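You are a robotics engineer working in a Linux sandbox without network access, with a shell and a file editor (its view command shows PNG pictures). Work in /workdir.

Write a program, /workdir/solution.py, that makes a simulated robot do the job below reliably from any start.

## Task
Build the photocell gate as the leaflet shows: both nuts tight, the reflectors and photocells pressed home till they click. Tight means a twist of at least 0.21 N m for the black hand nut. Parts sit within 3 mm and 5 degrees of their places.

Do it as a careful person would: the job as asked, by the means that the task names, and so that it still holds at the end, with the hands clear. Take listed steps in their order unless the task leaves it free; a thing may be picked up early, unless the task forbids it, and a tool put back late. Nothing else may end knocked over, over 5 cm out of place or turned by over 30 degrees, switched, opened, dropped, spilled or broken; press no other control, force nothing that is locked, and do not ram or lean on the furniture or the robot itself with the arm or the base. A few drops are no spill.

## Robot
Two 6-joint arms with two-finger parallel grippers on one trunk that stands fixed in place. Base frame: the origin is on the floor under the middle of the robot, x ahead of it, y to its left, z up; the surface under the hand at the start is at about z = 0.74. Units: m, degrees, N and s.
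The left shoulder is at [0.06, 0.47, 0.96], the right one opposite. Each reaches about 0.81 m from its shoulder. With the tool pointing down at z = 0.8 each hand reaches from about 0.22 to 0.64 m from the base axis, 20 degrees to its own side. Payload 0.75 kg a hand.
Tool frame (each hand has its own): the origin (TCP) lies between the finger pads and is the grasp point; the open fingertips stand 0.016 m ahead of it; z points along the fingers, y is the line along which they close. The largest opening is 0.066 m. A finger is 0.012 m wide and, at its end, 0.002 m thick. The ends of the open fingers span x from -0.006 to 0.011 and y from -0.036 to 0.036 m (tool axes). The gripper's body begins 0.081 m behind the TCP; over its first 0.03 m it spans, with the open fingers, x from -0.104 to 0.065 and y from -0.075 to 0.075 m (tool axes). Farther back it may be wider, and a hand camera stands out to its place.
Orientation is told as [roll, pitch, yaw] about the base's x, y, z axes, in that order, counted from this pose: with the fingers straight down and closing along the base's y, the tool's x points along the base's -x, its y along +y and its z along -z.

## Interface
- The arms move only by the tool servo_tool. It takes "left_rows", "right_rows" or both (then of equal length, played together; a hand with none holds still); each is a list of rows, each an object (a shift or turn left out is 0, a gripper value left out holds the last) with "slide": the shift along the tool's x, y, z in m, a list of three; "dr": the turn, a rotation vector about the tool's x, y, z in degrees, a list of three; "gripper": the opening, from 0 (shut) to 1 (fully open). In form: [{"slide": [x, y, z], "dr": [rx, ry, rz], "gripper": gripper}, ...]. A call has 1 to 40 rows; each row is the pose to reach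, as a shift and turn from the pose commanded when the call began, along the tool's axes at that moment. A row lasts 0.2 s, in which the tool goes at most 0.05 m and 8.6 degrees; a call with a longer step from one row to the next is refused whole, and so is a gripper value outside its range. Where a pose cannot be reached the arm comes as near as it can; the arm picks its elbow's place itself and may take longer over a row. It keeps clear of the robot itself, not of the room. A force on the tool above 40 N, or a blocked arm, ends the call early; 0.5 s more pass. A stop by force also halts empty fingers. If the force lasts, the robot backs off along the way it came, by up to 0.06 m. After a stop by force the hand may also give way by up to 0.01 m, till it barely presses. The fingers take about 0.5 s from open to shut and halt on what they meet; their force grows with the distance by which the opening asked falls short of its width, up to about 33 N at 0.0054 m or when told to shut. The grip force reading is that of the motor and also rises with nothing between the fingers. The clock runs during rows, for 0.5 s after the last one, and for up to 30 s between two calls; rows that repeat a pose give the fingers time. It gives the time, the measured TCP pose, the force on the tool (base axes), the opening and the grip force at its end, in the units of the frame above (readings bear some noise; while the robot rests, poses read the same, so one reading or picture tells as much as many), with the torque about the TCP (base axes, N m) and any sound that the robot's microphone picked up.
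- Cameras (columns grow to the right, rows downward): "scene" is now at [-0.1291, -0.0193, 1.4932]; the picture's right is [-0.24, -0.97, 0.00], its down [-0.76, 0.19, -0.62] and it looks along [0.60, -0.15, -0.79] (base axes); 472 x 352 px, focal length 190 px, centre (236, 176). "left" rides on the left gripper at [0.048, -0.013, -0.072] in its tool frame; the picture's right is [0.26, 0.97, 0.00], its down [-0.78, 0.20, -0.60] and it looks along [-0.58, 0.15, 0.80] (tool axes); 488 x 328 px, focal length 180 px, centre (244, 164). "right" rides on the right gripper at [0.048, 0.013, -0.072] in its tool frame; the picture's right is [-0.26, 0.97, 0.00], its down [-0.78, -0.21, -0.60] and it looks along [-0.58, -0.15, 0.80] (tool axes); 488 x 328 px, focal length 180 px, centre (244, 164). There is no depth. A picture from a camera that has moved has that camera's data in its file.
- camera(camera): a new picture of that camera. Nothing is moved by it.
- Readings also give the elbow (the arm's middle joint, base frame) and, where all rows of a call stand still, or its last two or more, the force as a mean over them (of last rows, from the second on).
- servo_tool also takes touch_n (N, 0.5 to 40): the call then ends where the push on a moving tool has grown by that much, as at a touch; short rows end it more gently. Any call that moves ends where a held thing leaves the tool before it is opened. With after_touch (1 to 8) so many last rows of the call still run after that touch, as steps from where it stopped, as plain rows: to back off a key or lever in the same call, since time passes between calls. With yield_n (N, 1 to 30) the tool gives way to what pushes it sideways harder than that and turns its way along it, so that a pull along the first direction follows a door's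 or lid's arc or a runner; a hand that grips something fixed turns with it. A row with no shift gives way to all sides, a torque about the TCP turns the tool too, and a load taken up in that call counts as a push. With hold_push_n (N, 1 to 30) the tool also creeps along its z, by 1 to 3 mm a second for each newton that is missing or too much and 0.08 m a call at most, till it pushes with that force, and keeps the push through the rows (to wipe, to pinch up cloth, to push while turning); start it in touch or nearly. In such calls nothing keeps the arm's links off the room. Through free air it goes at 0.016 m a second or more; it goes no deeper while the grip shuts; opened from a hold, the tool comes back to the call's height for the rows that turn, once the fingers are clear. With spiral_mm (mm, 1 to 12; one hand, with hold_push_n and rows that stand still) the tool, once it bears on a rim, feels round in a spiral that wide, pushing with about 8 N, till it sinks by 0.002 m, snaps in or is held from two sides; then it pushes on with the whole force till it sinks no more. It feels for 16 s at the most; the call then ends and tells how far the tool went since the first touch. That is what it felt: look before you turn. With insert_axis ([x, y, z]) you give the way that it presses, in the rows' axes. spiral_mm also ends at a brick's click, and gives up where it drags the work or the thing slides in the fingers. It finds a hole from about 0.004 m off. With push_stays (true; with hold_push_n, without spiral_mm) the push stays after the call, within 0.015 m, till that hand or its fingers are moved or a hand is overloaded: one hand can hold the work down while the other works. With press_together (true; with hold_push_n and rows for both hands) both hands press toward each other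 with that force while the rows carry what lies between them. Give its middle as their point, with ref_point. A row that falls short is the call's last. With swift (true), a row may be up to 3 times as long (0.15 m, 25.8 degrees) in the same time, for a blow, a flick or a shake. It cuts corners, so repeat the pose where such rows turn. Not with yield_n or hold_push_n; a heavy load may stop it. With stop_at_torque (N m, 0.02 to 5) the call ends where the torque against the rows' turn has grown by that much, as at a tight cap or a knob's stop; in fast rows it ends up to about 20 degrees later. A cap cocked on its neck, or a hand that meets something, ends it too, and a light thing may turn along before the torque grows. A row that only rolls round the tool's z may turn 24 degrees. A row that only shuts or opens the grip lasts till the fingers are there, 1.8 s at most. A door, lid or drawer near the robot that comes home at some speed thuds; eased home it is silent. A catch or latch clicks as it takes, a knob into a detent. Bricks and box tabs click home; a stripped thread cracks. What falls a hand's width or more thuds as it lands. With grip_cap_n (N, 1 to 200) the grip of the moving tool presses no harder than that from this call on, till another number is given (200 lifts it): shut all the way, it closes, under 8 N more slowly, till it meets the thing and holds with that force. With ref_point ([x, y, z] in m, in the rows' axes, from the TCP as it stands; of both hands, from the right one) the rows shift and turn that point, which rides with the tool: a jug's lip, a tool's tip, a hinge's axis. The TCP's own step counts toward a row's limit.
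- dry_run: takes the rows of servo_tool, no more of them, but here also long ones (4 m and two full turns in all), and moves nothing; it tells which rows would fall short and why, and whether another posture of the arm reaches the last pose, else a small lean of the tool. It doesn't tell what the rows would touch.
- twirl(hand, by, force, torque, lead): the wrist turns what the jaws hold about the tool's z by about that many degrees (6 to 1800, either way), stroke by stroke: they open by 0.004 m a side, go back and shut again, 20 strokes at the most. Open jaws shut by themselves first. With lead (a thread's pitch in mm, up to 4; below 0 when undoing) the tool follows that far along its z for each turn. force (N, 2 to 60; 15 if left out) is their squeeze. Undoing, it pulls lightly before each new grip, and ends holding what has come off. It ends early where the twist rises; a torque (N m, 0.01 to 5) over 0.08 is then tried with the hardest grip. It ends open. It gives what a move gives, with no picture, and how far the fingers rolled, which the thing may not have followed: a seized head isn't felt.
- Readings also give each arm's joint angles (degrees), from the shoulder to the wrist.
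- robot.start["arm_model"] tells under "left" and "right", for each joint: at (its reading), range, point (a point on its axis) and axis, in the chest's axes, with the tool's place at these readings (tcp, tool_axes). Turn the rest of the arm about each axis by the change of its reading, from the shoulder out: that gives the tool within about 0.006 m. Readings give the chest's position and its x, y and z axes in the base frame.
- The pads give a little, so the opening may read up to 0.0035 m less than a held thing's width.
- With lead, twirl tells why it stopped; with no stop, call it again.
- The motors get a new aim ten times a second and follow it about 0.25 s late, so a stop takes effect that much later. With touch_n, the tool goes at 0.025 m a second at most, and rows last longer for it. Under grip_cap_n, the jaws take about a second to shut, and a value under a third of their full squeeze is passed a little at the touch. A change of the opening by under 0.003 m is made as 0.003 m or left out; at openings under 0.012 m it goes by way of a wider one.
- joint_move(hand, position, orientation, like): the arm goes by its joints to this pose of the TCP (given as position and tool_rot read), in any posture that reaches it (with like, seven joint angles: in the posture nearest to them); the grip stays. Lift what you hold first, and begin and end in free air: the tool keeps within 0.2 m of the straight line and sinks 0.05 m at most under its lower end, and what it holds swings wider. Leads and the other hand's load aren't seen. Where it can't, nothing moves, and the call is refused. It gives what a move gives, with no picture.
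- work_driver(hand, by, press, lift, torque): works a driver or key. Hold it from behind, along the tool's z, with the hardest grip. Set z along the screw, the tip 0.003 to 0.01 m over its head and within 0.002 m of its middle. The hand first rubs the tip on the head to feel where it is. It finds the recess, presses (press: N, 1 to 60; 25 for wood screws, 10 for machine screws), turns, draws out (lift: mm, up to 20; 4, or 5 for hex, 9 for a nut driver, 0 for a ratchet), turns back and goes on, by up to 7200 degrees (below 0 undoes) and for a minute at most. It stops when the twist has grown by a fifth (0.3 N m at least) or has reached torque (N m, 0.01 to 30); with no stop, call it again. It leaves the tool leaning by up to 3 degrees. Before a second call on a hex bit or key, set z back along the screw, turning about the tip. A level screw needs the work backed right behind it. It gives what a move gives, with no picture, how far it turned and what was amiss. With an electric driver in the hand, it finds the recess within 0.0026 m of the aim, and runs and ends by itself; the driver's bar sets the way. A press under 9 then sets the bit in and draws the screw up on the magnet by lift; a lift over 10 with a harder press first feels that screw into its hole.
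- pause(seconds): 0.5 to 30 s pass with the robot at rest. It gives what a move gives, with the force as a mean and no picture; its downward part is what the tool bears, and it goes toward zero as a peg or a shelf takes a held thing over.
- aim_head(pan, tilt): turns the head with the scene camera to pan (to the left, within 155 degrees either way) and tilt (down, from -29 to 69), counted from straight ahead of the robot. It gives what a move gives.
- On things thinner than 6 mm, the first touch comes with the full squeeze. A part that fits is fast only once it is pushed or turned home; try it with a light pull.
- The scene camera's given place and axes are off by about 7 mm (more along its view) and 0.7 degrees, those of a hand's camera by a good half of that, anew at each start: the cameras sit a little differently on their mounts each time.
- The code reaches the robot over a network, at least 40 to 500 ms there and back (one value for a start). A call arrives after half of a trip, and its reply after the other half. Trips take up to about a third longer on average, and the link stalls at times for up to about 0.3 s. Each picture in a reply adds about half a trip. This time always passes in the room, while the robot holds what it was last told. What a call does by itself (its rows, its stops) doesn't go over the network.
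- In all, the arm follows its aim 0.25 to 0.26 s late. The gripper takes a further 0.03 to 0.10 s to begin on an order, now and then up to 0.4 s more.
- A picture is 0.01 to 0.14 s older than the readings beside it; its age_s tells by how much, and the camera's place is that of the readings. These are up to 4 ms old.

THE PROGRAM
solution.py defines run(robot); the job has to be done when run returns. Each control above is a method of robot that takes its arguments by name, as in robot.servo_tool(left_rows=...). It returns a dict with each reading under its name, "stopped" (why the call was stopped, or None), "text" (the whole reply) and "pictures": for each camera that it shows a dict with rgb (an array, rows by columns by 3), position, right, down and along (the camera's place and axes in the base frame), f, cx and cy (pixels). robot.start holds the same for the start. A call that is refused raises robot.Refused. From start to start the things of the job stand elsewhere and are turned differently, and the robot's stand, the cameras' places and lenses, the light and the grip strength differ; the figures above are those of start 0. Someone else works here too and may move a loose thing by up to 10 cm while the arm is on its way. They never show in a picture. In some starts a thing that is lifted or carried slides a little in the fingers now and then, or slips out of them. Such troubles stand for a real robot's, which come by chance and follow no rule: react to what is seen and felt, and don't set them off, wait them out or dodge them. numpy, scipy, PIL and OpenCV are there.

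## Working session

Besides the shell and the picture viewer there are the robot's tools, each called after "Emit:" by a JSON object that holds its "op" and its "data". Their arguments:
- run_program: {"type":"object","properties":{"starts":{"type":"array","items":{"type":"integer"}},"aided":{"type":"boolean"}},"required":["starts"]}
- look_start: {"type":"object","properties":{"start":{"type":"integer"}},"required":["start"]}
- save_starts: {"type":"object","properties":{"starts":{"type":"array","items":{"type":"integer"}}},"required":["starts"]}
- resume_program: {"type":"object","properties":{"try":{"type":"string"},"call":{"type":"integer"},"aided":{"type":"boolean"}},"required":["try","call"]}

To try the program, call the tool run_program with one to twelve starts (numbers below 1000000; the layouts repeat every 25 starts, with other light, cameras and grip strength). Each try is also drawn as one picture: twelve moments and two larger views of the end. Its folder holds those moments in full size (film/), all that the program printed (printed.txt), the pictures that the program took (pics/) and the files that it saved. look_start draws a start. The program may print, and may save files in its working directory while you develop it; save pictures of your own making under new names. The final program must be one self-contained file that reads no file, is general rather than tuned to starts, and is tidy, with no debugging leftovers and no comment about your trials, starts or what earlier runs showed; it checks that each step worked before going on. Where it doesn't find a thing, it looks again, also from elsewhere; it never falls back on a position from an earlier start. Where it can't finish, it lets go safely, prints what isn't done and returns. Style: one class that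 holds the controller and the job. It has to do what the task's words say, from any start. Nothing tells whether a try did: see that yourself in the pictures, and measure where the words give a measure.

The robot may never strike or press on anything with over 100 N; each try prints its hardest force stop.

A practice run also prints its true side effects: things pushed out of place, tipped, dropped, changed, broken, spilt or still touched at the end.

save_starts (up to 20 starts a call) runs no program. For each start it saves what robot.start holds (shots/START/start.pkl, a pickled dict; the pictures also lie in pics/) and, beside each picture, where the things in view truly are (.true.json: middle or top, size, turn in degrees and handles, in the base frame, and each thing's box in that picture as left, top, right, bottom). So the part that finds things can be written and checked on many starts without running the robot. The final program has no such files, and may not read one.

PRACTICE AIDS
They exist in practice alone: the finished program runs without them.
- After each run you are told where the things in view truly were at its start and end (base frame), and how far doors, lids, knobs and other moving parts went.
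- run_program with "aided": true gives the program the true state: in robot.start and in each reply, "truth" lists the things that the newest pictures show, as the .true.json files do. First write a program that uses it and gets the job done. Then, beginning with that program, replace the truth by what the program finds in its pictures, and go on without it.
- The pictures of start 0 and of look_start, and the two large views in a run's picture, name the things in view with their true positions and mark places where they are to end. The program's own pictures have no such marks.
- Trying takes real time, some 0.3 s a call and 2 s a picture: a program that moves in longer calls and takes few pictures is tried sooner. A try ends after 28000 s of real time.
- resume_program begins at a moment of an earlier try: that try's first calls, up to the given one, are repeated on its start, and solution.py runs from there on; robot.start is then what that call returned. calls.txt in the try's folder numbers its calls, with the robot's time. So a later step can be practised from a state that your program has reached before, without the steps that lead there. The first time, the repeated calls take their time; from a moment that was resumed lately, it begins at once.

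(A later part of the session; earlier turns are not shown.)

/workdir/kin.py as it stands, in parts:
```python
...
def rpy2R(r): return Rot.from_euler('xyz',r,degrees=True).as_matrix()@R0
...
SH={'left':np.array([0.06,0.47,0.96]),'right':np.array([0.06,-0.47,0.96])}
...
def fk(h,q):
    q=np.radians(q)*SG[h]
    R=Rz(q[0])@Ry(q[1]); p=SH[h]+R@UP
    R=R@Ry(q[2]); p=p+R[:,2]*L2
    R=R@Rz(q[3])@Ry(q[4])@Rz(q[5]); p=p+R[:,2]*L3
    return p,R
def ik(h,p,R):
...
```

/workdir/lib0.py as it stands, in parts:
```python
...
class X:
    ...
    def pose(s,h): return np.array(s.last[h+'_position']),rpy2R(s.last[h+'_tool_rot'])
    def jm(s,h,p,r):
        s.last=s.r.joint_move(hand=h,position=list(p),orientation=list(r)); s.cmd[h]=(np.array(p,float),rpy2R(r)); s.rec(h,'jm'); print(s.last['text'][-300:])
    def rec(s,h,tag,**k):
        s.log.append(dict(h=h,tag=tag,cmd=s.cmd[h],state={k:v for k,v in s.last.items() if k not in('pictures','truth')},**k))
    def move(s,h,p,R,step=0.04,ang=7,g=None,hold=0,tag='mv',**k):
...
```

View /tmp/m.png

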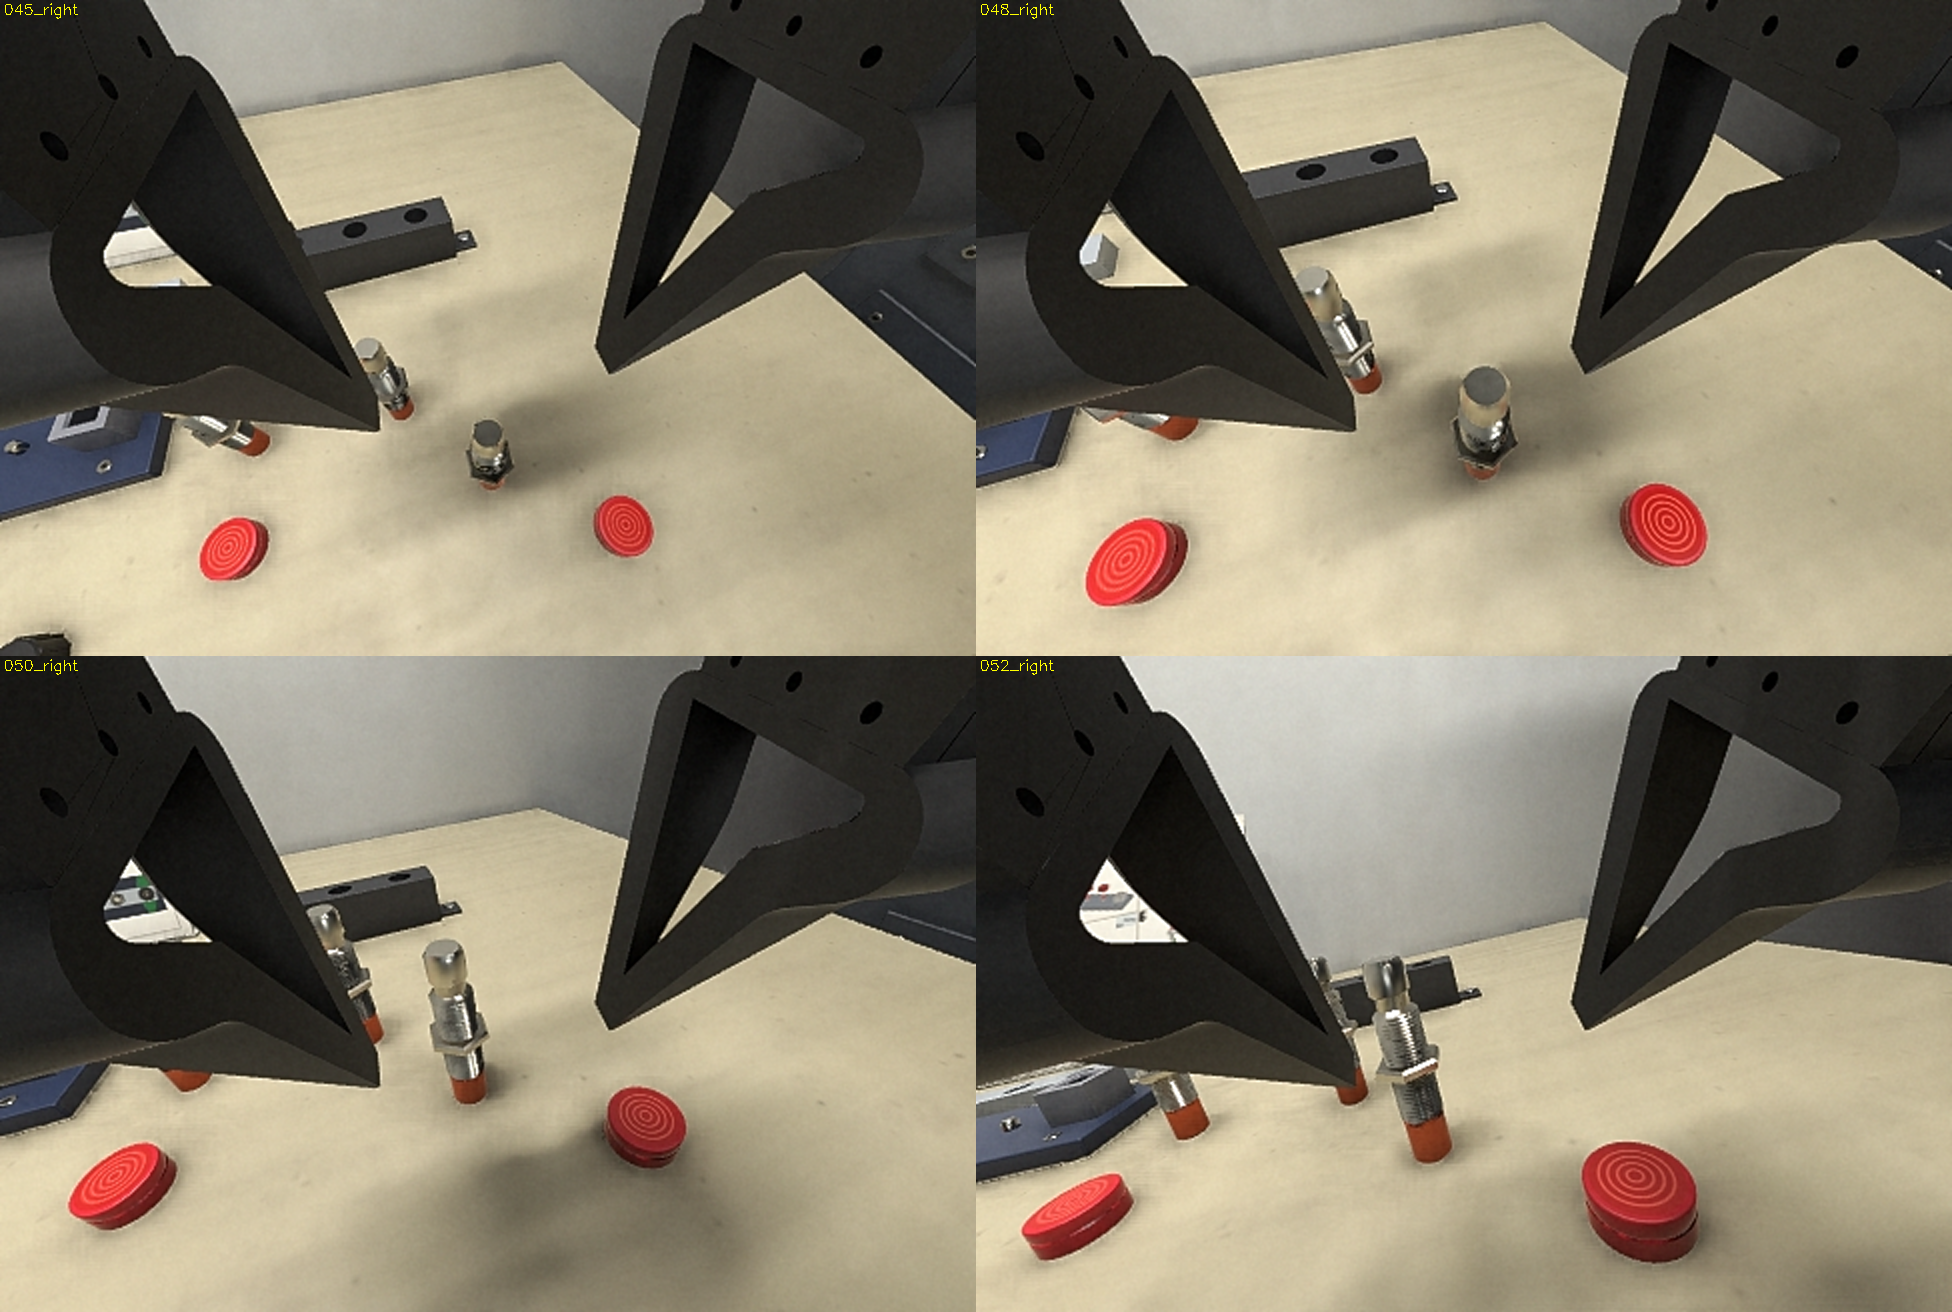

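View /tmp/m2.png

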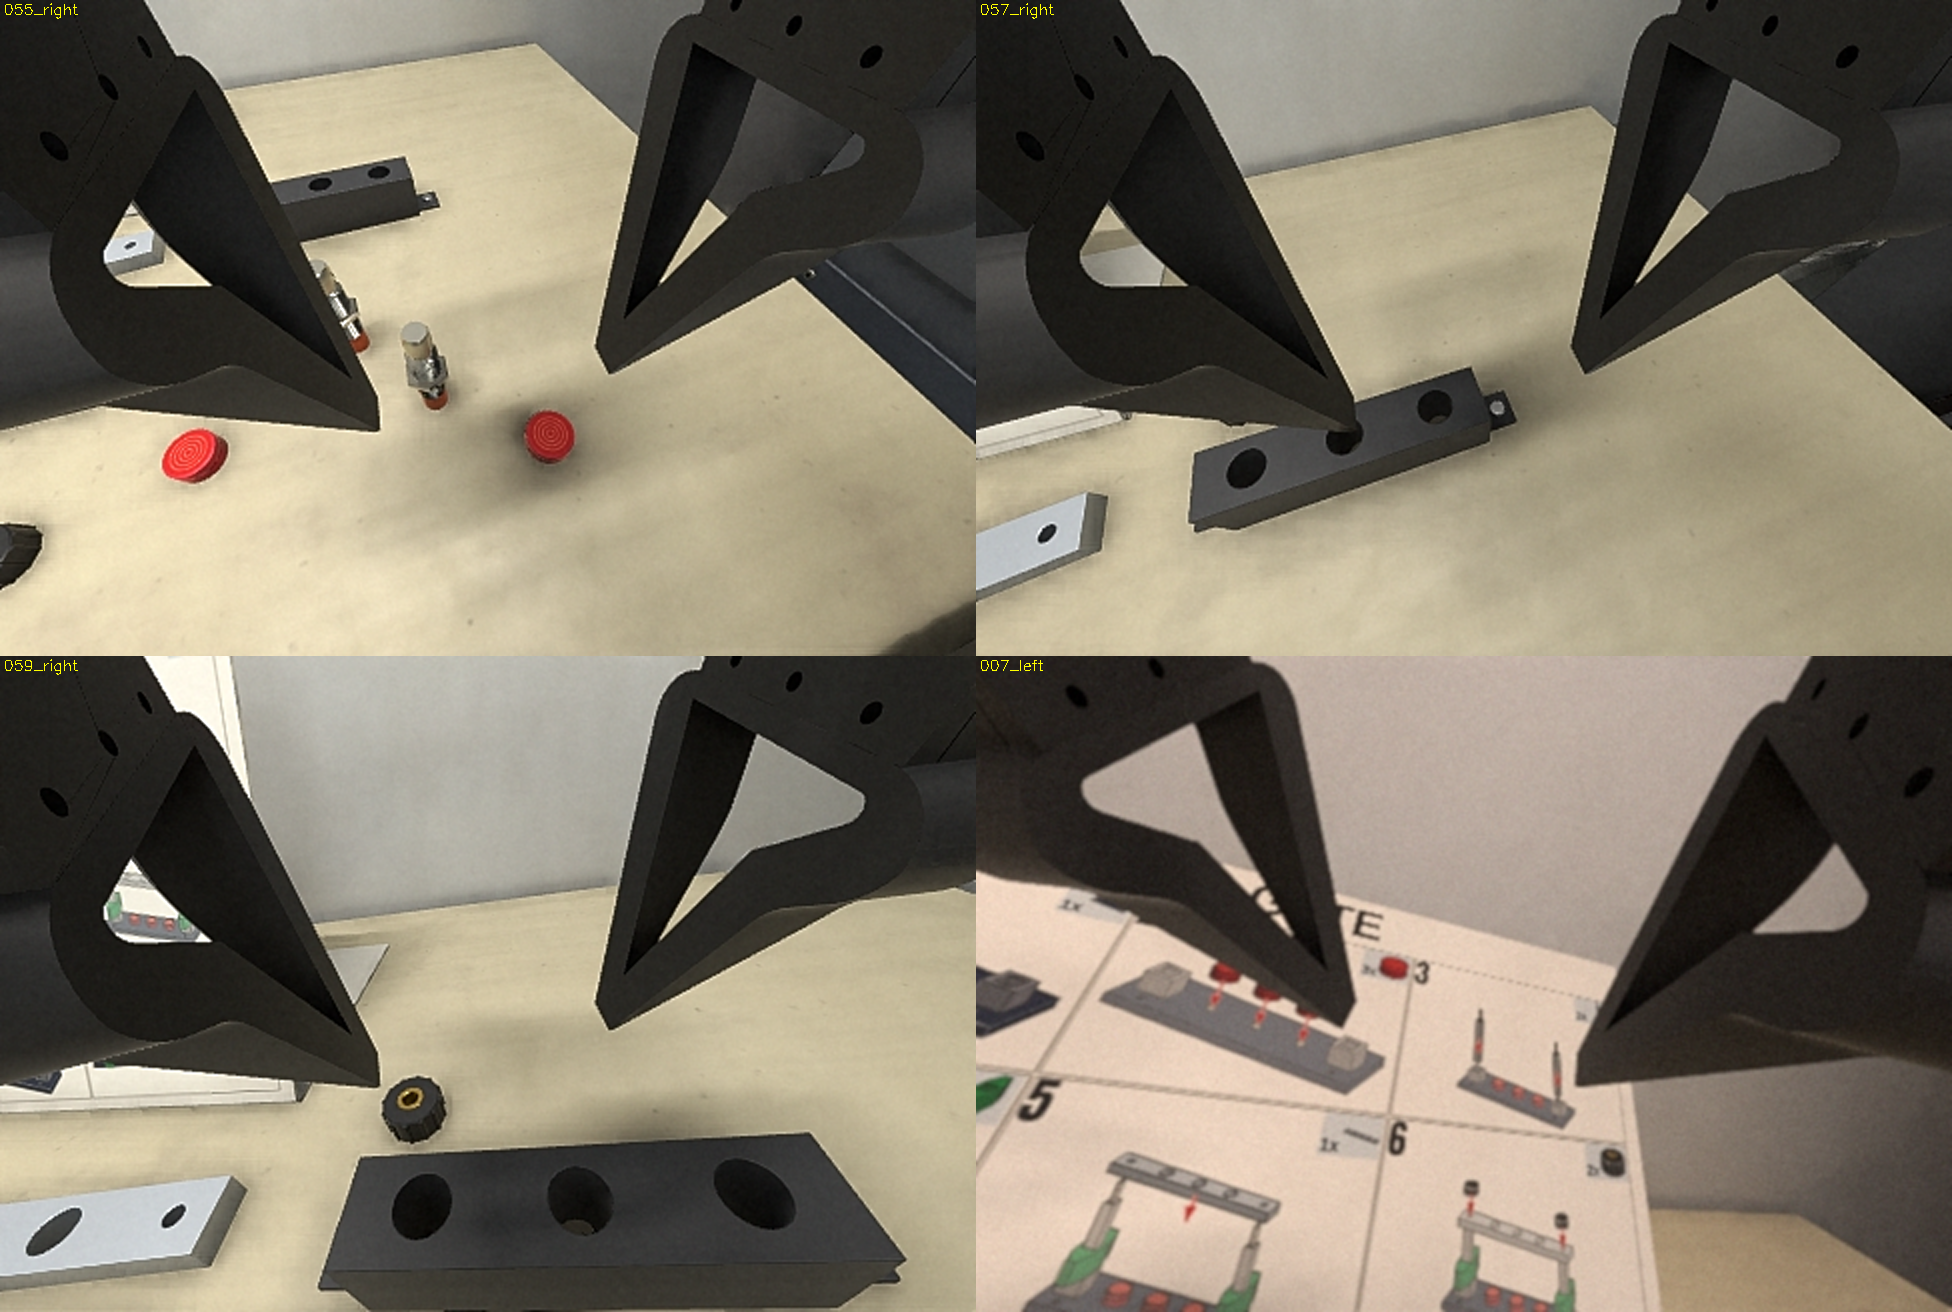

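```bash
cd /workdir; cat > exp1.py <<'E'
import time
BIAS=np.array([0,-1.15,-0.45,0,0,0]);FR=np.array([.32,.8,.55,.25,.3,.3])
def run(robot):
    x=X(robot); h='left'; rng=np.random.default_rng(1); print('t0',time.time())
    def meas(): return ik(h,*x.pose(h))
    def path(qs,**k):
        p0,Rc=x.cmd[h];rows=[]
        for q in qs:
            p,R=fk(h,q);rows.append({'slide':(Rc.T@(p-p0)).tolist(),'dr':Rot.from_matrix(Rc.T@R).as_rotvec(degrees=True).tolist()})
        x.last=robot.servo_tool(left_rows=rows,**k);x.cmd[h]=(p,R);x.rec(h,'p')
    x.jm('right',[0.35,-0.4,1.0],[0,0,0])
    for P,n,amp in (([0.38,0.17,0.95],3,1.5),([0.3,0.05,0.96],6,1.5),([0.42,0.22,0.97],3,3),([0.33,0.1,0.93],2,1.5)):
        R=rpy2R([0,0,-45]);x.jm(h,P,[0,0,-45]);qd=ik(h,P,R)
        S=np.array([1,1,-1,1,1,1.])*np.array([1,1,-1,1,-1,1]);lead=BIAS+S*FR;E=[]
        for it in range(7):
            qc=qd+lead;back=qc-S*(2*FR+amp*np.array([.6,1,1,1,1,1]))
            path([back,back]+[back+(qc-back)*(k+1)/n for k in range(n)])
            e=(x.pose(h)[0]-P)*1e3;print(n,amp,np.round(e,1),np.round(meas()-qd,2),np.round(qc-meas(),2));lead=lead+(qd-meas())
    print(x.last['text'])
    b=[t for t in robot.start['truth'] if t['name']=='gate base'][0];print(b)
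    c=np.array(b['centre']);a=np.radians(b['yaw']);u=np.array([np.cos(a),np.sin(a),0])
    s=min((c+u*.108,c-u*.108),key=lambda p:np.linalg.norm(p-SH[h]));yaw=(b['yaw']+135)%180-135
    R=rpy2R([0,0,yaw]);x.move(h,[s[0],s[1],0.95],R);x.move(h,[s[0],s[1],0.82],R)
    r=x.move(h,[s[0],s[1],0.73],R,step=0.01,touch_n=8);print(r['text'],r['stopped'],r.keys())
    for k in range(2):
        r=robot.pause(seconds=1);print(r['text'])
    print(robot.dry_run(left_rows=[{'slide':[0,0,-0.01]}]))
    print(robot.dry_run(left_rows=[{'slide':[0,0,-0.9]}]))
    r=robot.servo_tool(left_rows=[{'slide':[0,0,-0.012]}]);print(r['text'])
    r=robot.servo_tool(left_rows=[{'gripper':0}]);print(r['text']);robot.camera(camera='left')
    r=robot.servo_tool(left_rows=[{'slide':[0.01*k,0.0,0]} for k in range(1,9)]);print(r['text']);robot.camera(camera='left')
    r=robot.servo_tool(left_rows=[{'dr':[0,0,4*k]} for k in range(1,11)]);print(r['text']);robot.camera(camera='left')
    r=robot.servo_tool(left_rows=[{'slide':[0,0,-0.01*k]} for k in range(1,5)]);print(r['text']);robot.camera(camera='left')
    r=robot.servo_tool(left_rows=[{'slide':[0,0,0.01*k]} for k in range(1,5)]);print(r['text'])
    r=robot.servo_tool(left_rows=[{'gripper':1}]);print(r['text'])
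    r=robot.servo_tool(left_rows=[{'slide':[0,0,-0.03*k]} for k in range(1,5)]);print(r['text']);print('t1',time.time())
E
(sed '/__main__/,$d' kin.py; cat lib0.py exp1.py) > solution.py
```

```text
(no output)
```

Emit:
{"op": "run_program", "data": {"starts": [9,13,14], "aided": true}}

```text
start 9: the program crashed; ended at 32 s after 19 calls; force stops 0; side effects: none; picture: runs/007_start9/film.png
truly, at the start (base frame, m): gate base middle [0.487, 0.061, 0.759], turned -93.0 degrees; gate post middle [0.56, 0.296, 0.816], turned -90.0 degrees; guide block middle [0.424, 0.298, 0.755], turned 29.0 degrees; gate post middle [0.56, 0.244, 0.816], turned -90.0 degrees; guide block middle [0.244, 0.056, 0.755], turned -45.0 degrees; cross bar middle [0.588, 0.057, 0.747], turned -86.0 degrees; black hand nut middle [0.359, -0.024, 0.748], turned -33.0 degrees; black hand nut middle [0.648, -0.149, 0.748], turned 59.0 degrees; barrel photocell middle [0.443, -0.129, 0.783], turned 73.0 degrees; reflector middle [0.321, -0.332, 0.747], turned -164.0 degrees; barrel photocell middle [0.435, -0.226, 0.783], turned 151.0 degrees; reflector middle [0.382, -0.121, 0.747], turned 21.0 degrees; barrel photocell middle [0.372, -0.271, 0.783], turned -36.0 degrees; reflector middle [0.363, 0.1, 0.747], turned -72.0 degrees; leaflet middle [0.766, 0.134, 0.873], turned -92.0 degrees
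truly, at the end (base frame, m): gate base middle [0.487, 0.061, 0.759], turned -93.0 degrees; gate post middle [0.56, 0.296, 0.816], turned -90.0 degrees; guide block middle [0.424, 0.298, 0.755], turned 29.0 degrees; gate post middle [0.56, 0.244, 0.816], turned -90.0 degrees; guide block middle [0.244, 0.056, 0.755], turned -45.0 degrees; cross bar middle [0.588, 0.057, 0.747], turned -86.0 degrees; black hand nut middle [0.359, -0.024, 0.748], turned -33.0 degrees; black hand nut middle [0.648, -0.149, 0.748], turned 59.0 degrees; barrel photocell middle [0.443, -0.129, 0.783], turned 73.0 degrees; reflector middle [0.321, -0.332, 0.747], turned -164.0 degrees; barrel photocell middle [0.435, -0.226, 0.783], turned 151.0 degrees; reflector middle [0.382, -0.121, 0.747], turned 21.0 degrees; barrel photocell middle [0.372, -0.271, 0.783], turned -36.0 degrees; reflector middle [0.363, 0.1, 0.747], turned -72.0 degrees; leaflet middle [0.766, 0.134, 0.873], turned -92.0 degrees
-0.5] [ 0.04 -0.04  0.16  0.21 -0.21 -0.02] [ 0.19 -0.39  0.09  0.04 -0.25  0.23]
3 1.5 [0.5 0.5 0. ] [-0.    0.   -0.   -0.21 -0.01  0.25] [ 0.19 -0.39  0.09  0.25 -0.24 -0.02]
3 1.5 [2.1 0.4 0.6] [-0.27  0.27 -0.53  0.1   0.36 -0.39] [ 0.46 -0.67  0.62  0.15 -0.61  0.37]
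3 1.5 [-3.4 -0.2 -1.4] [ 0.37 -0.37  0.83 -0.1  -0.47  0.4 ] [ 0.09 -0.3  -0.21  0.25 -0.14 -0.03]
.04, 0.05, -0.04]
right_gripper_width: 0.0661
right_grasp_force: 0.0
right_joint angles: [13.8, -9.3, 0.0, 113.3, -0.1, 77.3, 13.8]
right_elbow: [0.0703, -0.468, 1.2659]
chest position: [-0.0001, -0.0, 0.96]
chest axes: [[1.0, 0.0, 0.0], [0.0, 1.0, 0.0], [0.0, 0.0, 1.0]]
head pan, tilt: [-1.7, 50.5]
6 1.5 [-1.2 -0.4 -2.5] [ 0.13 -0.14  0.7   0.04 -0.79  0.02] [ 0.19 -0.21 -0.6   0.21  0.49  0.28]
6 1.5 [0.6 0.  1.2] [-0.1   0.32 -0.75  0.1   0.82 -0.22] [ 0.3  -0.53  0.14  0.1  -0.33  0.5 ]
6 1.5 [ 0.3  0.2 -0.9] [ 0.03 -0.17  0.45 -0.18 -0.55  0.06] [ 0.27 -0.36 -0.31  0.28  0.22  0.44]
6 1.5 [-0.3 -0.1 -0.2] [-0.01  0.04 -0.03  0.12  0.06  0.17] [ 0.28 -0.4  -0.28  0.15  0.16  0.27]
6 1.5 [ 0.3 -0.3  1. ] [-0.03  0.2  -0.52  0.05  0.51 -0.24] [ 0.31 -0.6   0.24  0.1  -0.36  0.51]
6 1.5 [-0.4  0.  -0.1] [ 0.18 -0.12  0.22 -0.35 -0.21  0.13] [ 0.13 -0.48  0.02  0.45 -0.14  0.38]
6 1.5 [ 0.6 -0.7 -0.4] [-0.17  0.06 -0.01  0.36 -0.25 -0.02] [ 0.3  -0.54  0.03  0.08  0.1   0.4 ]
.05, 0.02, -0.09]
right_gripper_width: 0.0661
right_grasp_force: 0.1
right_joint angles: [13.7, -9.5, 0.0, 113.4, -0.1, 77.2, 13.7]
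right_elbow: [0.0689, -0.468, 1.2659]
chest position: [-0.0001, -0.0, 0.96]
chest axes: [[1.0, 0.0, 0.0], [0.0, 1.0, 0.0], [0.0, 0.0, 1.0]]
head pan, tilt: [-1.7, 50.5]
Traceback (most recent call last):
  File "solution.py", line 72, in run
    path([back,back]+[back+(qc-back)*(k+1)/n for k in range(n)])
    ~~~~^^^^^^^^^^^^^^^^^^^^^^^^^^^^^^^^^^^^^^^^^^^^^^^^^^^^^^^^
  File "solution.py", line 65, in path
    x.last=robot.servo_tool(left_rows=rows,**k);x.cmd[h]=(p,R);x.rec(h,'p')
           ~~~~~~~~~~~~~~~~^^^^^^^^^^^^^^^^^^^^
Refused: row 1 steps farther than a row can; nothing moved

start 13: the program crashed; ended at 32 s after 19 calls; force stops 0; side effects: none; picture: runs/007_start13/film.png
truly, at the start (base frame, m): gate base middle [0.482, -0.007, 0.759], turned -86.0 degrees; gate post middle [0.56, 0.296, 0.816], turned -90.0 degrees; guide block middle [0.299, 0.234, 0.755], turned 145.0 degrees; gate post middle [0.56, 0.244, 0.816], turned -90.0 degrees; guide block middle [0.568, 0.392, 0.755], turned -26.0 degrees; cross bar middle [0.578, 0.073, 0.747], turned -90.0 degrees; black hand nut middle [0.644, -0.057, 0.748], turned -27.0 degrees; black hand nut middle [0.495, -0.219, 0.748], turned -99.0 degrees; barrel photocell middle [0.621, -0.156, 0.783], turned -47.0 degrees; reflector middle [0.55, -0.249, 0.747], turned 110.0 degrees; barrel photocell middle [0.423, -0.285, 0.783], turned 103.0 degrees; reflector middle [0.336, -0.106, 0.747], turned -74.0 degrees; barrel photocell middle [0.395, 0.068, 0.783], turned -124.0 degrees; reflector middle [0.361, -0.251, 0.747], turned -85.0 degrees
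truly, at the end (base frame, m): gate base middle [0.482, -0.007, 0.759], turned -86.0 degrees; gate post middle [0.56, 0.296, 0.816], turned -90.0 degrees; guide block middle [0.299, 0.234, 0.755], turned 145.0 degrees; gate post middle [0.56, 0.244, 0.816], turned -90.0 degrees; guide block middle [0.568, 0.392, 0.755], turned -26.0 degrees; cross bar middle [0.578, 0.073, 0.747], turned -90.0 degrees; black hand nut middle [0.495, -0.219, 0.748], turned -99.0 degrees; barrel photocell middle [0.621, -0.156, 0.783], turned -47.0 degrees; reflector middle [0.55, -0.249, 0.747], turned 110.0 degrees; barrel photocell middle [0.423, -0.285, 0.783], turned 103.0 degrees; reflector middle [0.336, -0.106, 0.747], turned -74.0 degrees; barrel photocell middle [0.395, 0.068, 0.783], turned -124.0 degrees; reflector middle [0.361, -0.251, 0.747], turned -85.0 degrees; leaflet middle [0.815, 0.052, 0.873], turned -92.0 degrees
[-0.02  0.08 -0.11 -0.01  0.22 -0.21] [ 0.19 -0.31 -0.14  0.36 -0.2   0.14]
3 1.5 [ 0.1 -0.6  0.8] [ 0.05  0.05 -0.23  0.    0.18  0.05] [ 0.14 -0.36  0.1   0.36 -0.38  0.1 ]
3 1.5 [ 0.3  0.2 -0.9] [-0.05 -0.07  0.28  0.01 -0.41 -0.05] [ 0.19 -0.29 -0.19  0.35  0.03  0.15]
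3 1.5 [-0.4  0.2  0.1] [ 0.02 -0.08  0.11  0.   -0.02  0.12] [ 0.18 -0.21 -0.3   0.35  0.06  0.03]
-0.05, 0.08, -0.06]
right_gripper_width: 0.066
right_grasp_force: 0.0
right_joint angles: [13.6, -9.2, 0.0, 113.1, 0.1, 77.4, 13.6]
right_elbow: [0.0709, -0.467, 1.266]
chest position: [-0.0001, 0.0001, 0.96]
chest axes: [[1.0, 0.0, 0.0], [0.0, 1.0, 0.0], [0.0, 0.0, 1.0]]
head pan, tilt: [0.7, 54.4]
6 1.5 [-0.4  0.2 -2. ] [-0.02  0.03  0.33  0.12 -0.29  0.06] [ 0.34 -0.38 -0.23  0.13 -0.01  0.24]
6 1.5 [0.4 0.1 0.5] [-0.07 -0.15  0.15  0.04 -0.22 -0.07] [ 0.41 -0.23 -0.38  0.08  0.21  0.31]
6 1.5 [-0.1 -0.3 -0.4] [ 0.13  0.26 -0.34 -0.24  0.36 -0.04] [ 0.28 -0.49 -0.04  0.32 -0.14  0.35]
6 1.5 [ 0.4 -0.1  0. ] [-0.11  0.02 -0.04  0.19 -0.04 -0.04] [ 0.4  -0.51 -0.    0.13 -0.1   0.4 ]
6 1.5 [ 0.  -0.2  0.7] [ 0.07 -0.11  0.04 -0.15 -0.1   0.3 ] [ 0.32 -0.4  -0.04  0.28 -0.01  0.1 ]
6 1.5 [-0.3  0.4 -0.1] [-0.03 -0.12  0.22  0.1  -0.12 -0.25] [ 0.35 -0.28 -0.26  0.18  0.12  0.35]
6 1.5 [-0.9  0.1 -0.8] [ 0.09 -0.09  0.3   0.   -0.21  0.29] [ 0.27 -0.19 -0.56  0.18  0.33  0.06]
[-0.04, 0.03, -0.14]
right_gripper_width: 0.066
right_grasp_force: 0.1
right_joint angles: [13.6, -9.3, 0.0, 113.2, 0.1, 77.4, 13.5]
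right_elbow: [0.07, -0.468, 1.2658]
chest position: [-0.0001, 0.0001, 0.96]
chest axes: [[1.0, 0.0, 0.0], [0.0, 1.0, 0.0], [0.0, 0.0, 1.0]]
head pan, tilt: [0.7, 54.4]
Traceback (most recent call last):
  File "solution.py", line 72, in run
    path([back,back]+[back+(qc-back)*(k+1)/n for k in range(n)])
    ~~~~^^^^^^^^^^^^^^^^^^^^^^^^^^^^^^^^^^^^^^^^^^^^^^^^^^^^^^^^
  File "solution.py", line 65, in path
    x.last=robot.servo_tool(left_rows=rows,**k);x.cmd[h]=(p,R);x.rec(h,'p')
           ~~~~~~~~~~~~~~~~^^^^^^^^^^^^^^^^^^^^
Refused: row 1 steps farther than a row can; nothing moved

start 14: the program crashed; ended at 33 s after 19 calls; force stops 0; side effects: none; picture: runs/007_start14/film.png
truly, at the start (base frame, m): gate base middle [0.472, 0.033, 0.759], turned -91.0 degrees; gate post middle [0.56, 0.296, 0.816], turned -90.0 degrees; guide block middle [0.347, -0.008, 0.755], turned -157.0 degrees; gate post middle [0.56, 0.244, 0.816], turned -90.0 degrees; guide block middle [0.471, 0.419, 0.755], turned -72.0 degrees; cross bar middle [0.595, 0.053, 0.747], turned 77.0 degrees; black hand nut middle [0.388, -0.154, 0.748], turned -20.0 degrees; black hand nut middle [0.55, -0.387, 0.748], turned 50.0 degrees; barrel photocell middle [0.468, -0.152, 0.783], turned -145.0 degrees; reflector middle [0.62, -0.212, 0.747], turned -159.0 degrees; barrel photocell middle [0.374, -0.083, 0.783], turned 131.0 degrees; reflector middle [0.527, -0.143, 0.747], turned 62.0 degrees; barrel photocell middle [0.471, -0.353, 0.783], turned 157.0 degrees; reflector middle [0.679, -0.321, 0.747], turned -11.0 degrees
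truly, at the end (base frame, m): gate base middle [0.472, 0.033, 0.759], turned -91.0 degrees; gate post middle [0.56, 0.296, 0.816], turned -90.0 degrees; guide block middle [0.347, -0.008, 0.755], turned -157.0 degrees; gate post middle [0.56, 0.244, 0.816], turned -90.0 degrees; guide block middle [0.471, 0.419, 0.755], turned -72.0 degrees; cross bar middle [0.595, 0.053, 0.747], turned 77.0 degrees; black hand nut middle [0.388, -0.154, 0.748], turned -20.0 degrees; black hand nut middle [0.55, -0.387, 0.748], turned 50.0 degrees; barrel photocell middle [0.468, -0.152, 0.783], turned -145.0 degrees; barrel photocell middle [0.374, -0.083, 0.783], turned 131.0 degrees; reflector middle [0.527, -0.143, 0.747], turned 62.0 degrees; barrel photocell middle [0.471, -0.353, 0.783], turned 157.0 degrees; reflector middle [0.679, -0.321, 0.747], turned -11.0 degrees; leaflet middle [0.796, 0.076, 0.873], turned -83.0 degrees
[ 0.27 -0.31  0.42  0.01 -0.3   0.27] [ 0.17 -0.03 -0.52  0.24  0.2   0.35]
3 1.5 [2.4 0.3 0.1] [-0.28  0.42 -0.65  0.1   0.44 -0.01] [ 0.45 -0.45  0.13  0.15 -0.23  0.36]
3 1.5 [-1.3  1.2  1.2] [-0.09 -0.45  0.44  0.21 -0.09 -0.25] [ 0.55  0.   -0.31 -0.06 -0.15  0.61]
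3 1.5 [-1.3 -1.2 -1.9] [ 0.32  0.    0.37 -0.2  -0.48  0.37] [ 0.23 -0.   -0.68  0.14  0.33  0.23]
ue: [0.02, 0.08, -0.13]
right_gripper_width: 0.066
right_grasp_force: 0.0
right_joint angles: [13.7, -9.2, 0.0, 113.1, 0.1, 77.5, 13.5]
right_elbow: [0.07, -0.4671, 1.266]
chest position: [0.0, 0.0002, 0.96]
chest axes: [[1.0, 0.0, 0.0], [0.0, 1.0, 0.0], [0.0, 0.0, 1.0]]
head pan, tilt: [-4.5, 48.3]
6 1.5 [ 0.1  0.4 -1.5] [-0.1   0.11  0.12  0.15 -0.06  0.08] [ 0.42 -0.46 -0.02  0.1  -0.24  0.22]
6 1.5 [ 0.2  0.  -1.3] [ 0.01  0.15  0.   -0.07 -0.03  0.12] [ 0.41 -0.61 -0.02  0.17 -0.21  0.1 ]
6 1.5 [-1.4 -2.   0.7] [ 0.26 -0.1   0.04 -0.01 -0.34 -0.03] [ 0.14 -0.5  -0.05  0.18  0.13  0.13]
6 1.5 [ 1.   2.6 -0.1] [-0.22 -0.35  0.59 -0.1  -0.21 -0.  ] [ 0.36 -0.15 -0.64  0.28  0.34  0.14]
6 1.5 [-0.1 -0.1  0. ] [-0.01 -0.08  0.14  0.07 -0.17 -0.12] [ 0.37 -0.07 -0.78  0.2   0.52  0.26]
6 1.5 [ 1.  -1.6  1. ] [-0.01  0.68 -1.31  0.01  1.04 -0.11] [ 0.38 -0.75  0.53  0.2  -0.52  0.37]
6 1.5 [-1.8  0.3  0.3] [ 0.22 -0.61  0.93 -0.14 -0.81  0.34] [ 0.16 -0.15 -0.4   0.33  0.29  0.03]
 [-0.03, 0.04, -0.09]
right_gripper_width: 0.066
right_grasp_force: 0.1
right_joint angles: [13.7, -9.3, 0.0, 113.2, 0.1, 77.5, 13.5]
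right_elbow: [0.0701, -0.4679, 1.266]
chest position: [0.0, 0.0002, 0.96]
chest axes: [[1.0, 0.0, 0.0], [0.0, 1.0, 0.0], [0.0, 0.0, 1.0]]
head pan, tilt: [-4.5, 48.3]
Traceback (most recent call last):
  File "solution.py", line 72, in run
    path([back,back]+[back+(qc-back)*(k+1)/n for k in range(n)])
    ~~~~^^^^^^^^^^^^^^^^^^^^^^^^^^^^^^^^^^^^^^^^^^^^^^^^^^^^^^^^
  File "solution.py", line 65, in path
    x.last=robot.servo_tool(left_rows=rows,**k);x.cmd[h]=(p,R);x.rec(h,'p')
           ~~~~~~~~~~~~~~~~^^^^^^^^^^^^^^^^^^^^
Refused: row 1 steps farther than a row can; nothing moved
```

```bash
cd /workdir; grep -h t0 runs/007*/printed.txt; python3 - <<'E'
s=open('exp1.py').read()
a=s.index("    for P,n,amp");b=s.index("    print(x.last['text'])")
s=s[:a]+"    x.jm(h,[0.38,0.17,0.95],[0,0,-45])\n"+s[b:]
s=s.replace("def run(robot):","def short(t): return ' | '.join(l for l in t.split('\\n') if not l.startswith(('right','chest','head','left_elbow','truth')))\ndef run(robot):").replace("r['text']","short(r['text'])")
open('exp1.py','w').write(s)
E
(sed '/__main__/,$d' kin.py; cat lib0.py exp1.py) > solution.py
```

```text
t0 1798109729.4154766
t0 1798109729.4085386
t0 1798109729.4158618
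```

Emit:
{"op": "run_program", "data": {"starts": [9], "aided": true}}

```text
start 9: the program ran to its end; ended at 25 s after 21 calls; force stops 0; side effects: none; picture: runs/008_start9/film.png
truly, at the start (base frame, m): gate base middle [0.487, 0.061, 0.759], turned -93.0 degrees; gate post middle [0.56, 0.296, 0.816], turned -90.0 degrees; guide block middle [0.424, 0.298, 0.755], turned 29.0 degrees; gate post middle [0.56, 0.244, 0.816], turned -90.0 degrees; guide block middle [0.244, 0.056, 0.755], turned -45.0 degrees; cross bar middle [0.588, 0.057, 0.747], turned -86.0 degrees; black hand nut middle [0.359, -0.024, 0.748], turned -33.0 degrees; black hand nut middle [0.648, -0.149, 0.748], turned 59.0 degrees; barrel photocell middle [0.443, -0.129, 0.783], turned 73.0 degrees; reflector middle [0.321, -0.332, 0.747], turned -164.0 degrees; barrel photocell middle [0.435, -0.226, 0.783], turned 151.0 degrees; reflector middle [0.382, -0.121, 0.747], turned 21.0 degrees; barrel photocell middle [0.372, -0.271, 0.783], turned -36.0 degrees; reflector middle [0.363, 0.1, 0.747], turned -72.0 degrees; leaflet middle [0.766, 0.134, 0.873], turned -92.0 degrees
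truly, at the end (base frame, m): gate base middle [0.463, 0.139, 0.759], turned -106.0 degrees; gate post middle [0.56, 0.296, 0.816], turned -90.0 degrees; guide block middle [0.422, 0.297, 0.755], turned 25.0 degrees; gate post middle [0.56, 0.244, 0.816], turned -90.0 degrees; guide block middle [0.244, 0.056, 0.755], turned -45.0 degrees; cross bar middle [0.588, 0.057, 0.747], turned -86.0 degrees; black hand nut middle [0.359, -0.024, 0.748], turned -33.0 degrees; black hand nut middle [0.648, -0.149, 0.748], turned 59.0 degrees; barrel photocell middle [0.443, -0.129, 0.783], turned 73.0 degrees; reflector middle [0.321, -0.332, 0.747], turned -164.0 degrees; barrel photocell middle [0.435, -0.226, 0.783], turned 151.0 degrees; reflector middle [0.382, -0.121, 0.747], turned 21.0 degrees; barrel photocell middle [0.372, -0.271, 0.783], turned -36.0 degrees; reflector middle [0.363, 0.1, 0.747], turned -72.0 degrees; leaflet middle [0.766, 0.134, 0.873], turned -92.0 degrees

time: 14.6 | left_position: [0.4892, 0.1715, 0.7732] | left_tool_rot: [-1.0, 0.5, -92.7] | left_ft_force: [-1.3, 0.9, -3.3] | left_mean force: [2.89, -1.95, -3.8] | left_torque: [0.0, -0.51, 0.06] | left_gripper_width: 0.0297 | left_grasp_force: 32.9 | left_joint angles: [34.8, 48.1, 0.0, 70.4, 0.1, 62.7, -58.0] | left joints allow a turn about the tool's z of: [110.0, -230.0]
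time: 16.9 | left_position: [0.476, 0.2088, 0.7735] | left_tool_rot: [-1.4, -1.6, -95.2] | left_ft_force: [9.5, -18.9, -5.2] | left_torque: [-0.08, -0.4, 0.42] | left_gripper_width: 0.0304 | left_grasp_force: 33.0 | left_joint angles: [31.3, 42.1, 0.0, 82.2, 2.4, 56.2, -65.3] | left joints allow a turn about the tool's z of: [110.0, -240.0]
time: 19.6 | left_position: [0.4915, 0.2417, 0.7745] | left_tool_rot: [-0.3, -1.6, -129.6] | left_ft_force: [7.4, -6.6, -5.4] | left_torque: [-0.33, 0.12, 1.35] | left_gripper_width: 0.0381 | left_grasp_force: 33.0 | left_joint angles: [27.2, 41.6, 0.0, 83.1, 1.7, 55.9, -103.3] | left joints allow a turn about the tool's z of: [70.0, -280.0]
time: 21.2 | left_position: [0.4819, 0.2484, 0.7954] | left_tool_rot: [-3.3, -1.8, -131.0] | left_ft_force: [5.6, -5.5, -20.2] | left_torque: [-0.01, 0.04, 0.87] | left_gripper_width: 0.0378 | left_grasp_force: 33.4 | left_joint angles: [27.3, 39.2, 0.0, 83.1, 1.0, 61.4, -104.3] | left joints allow a turn about the tool's z of: [70.0, -280.0]
time: 22.7 | left_position: [0.4936, 0.2494, 0.7799] | left_tool_rot: [-0.7, -0.7, -131.2] | left_ft_force: [4.0, -2.0, -6.6] | left_torque: [0.17, 0.39, 0.68] | left_gripper_width: 0.0357 | left_grasp_force: 32.6 | left_joint angles: [26.8, 40.8, 0.0, 83.3, 0.6, 56.7, -104.8] | left joints allow a turn about the tool's z of: [70.0, -280.0]
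time: 23.7 | left_position: [0.4947, 0.2499, 0.7798] | left_tool_rot: [-0.5, -0.3, -132.2] | left_ft_force: [7.1, -3.8, -2.7] | left_mean force: [6.35, -3.21, -2.86] | left_torque: [0.0, 0.1, 0.1] | left_gripper_width: 0.0658 | left_grasp_force: 0.2 | left_joint angles: [26.8, 40.8, 0.0, 83.4, 0.2, 56.4, -105.6] | left joints allow a turn about the tool's z of: [70.0, -280.0]
time: 25.1 | left_position: [0.4921, 0.2509, 0.8928] | left_tool_rot: [-1.4, -0.6, -132.3] | left_ft_force: [0.5, 0.7, -5.0] | left_torque: [-0.07, -0.02, 0.13] | left_gripper_width: 0.0658 | left_grasp_force: 0.0 | left_joint angles: [26.8, 30.9, 0.0, 77.5, 0.2, 73.1, -105.6] | left joints allow a turn about the tool's z of: [70.0, -280.0]
t1 1798109822.3359694
```

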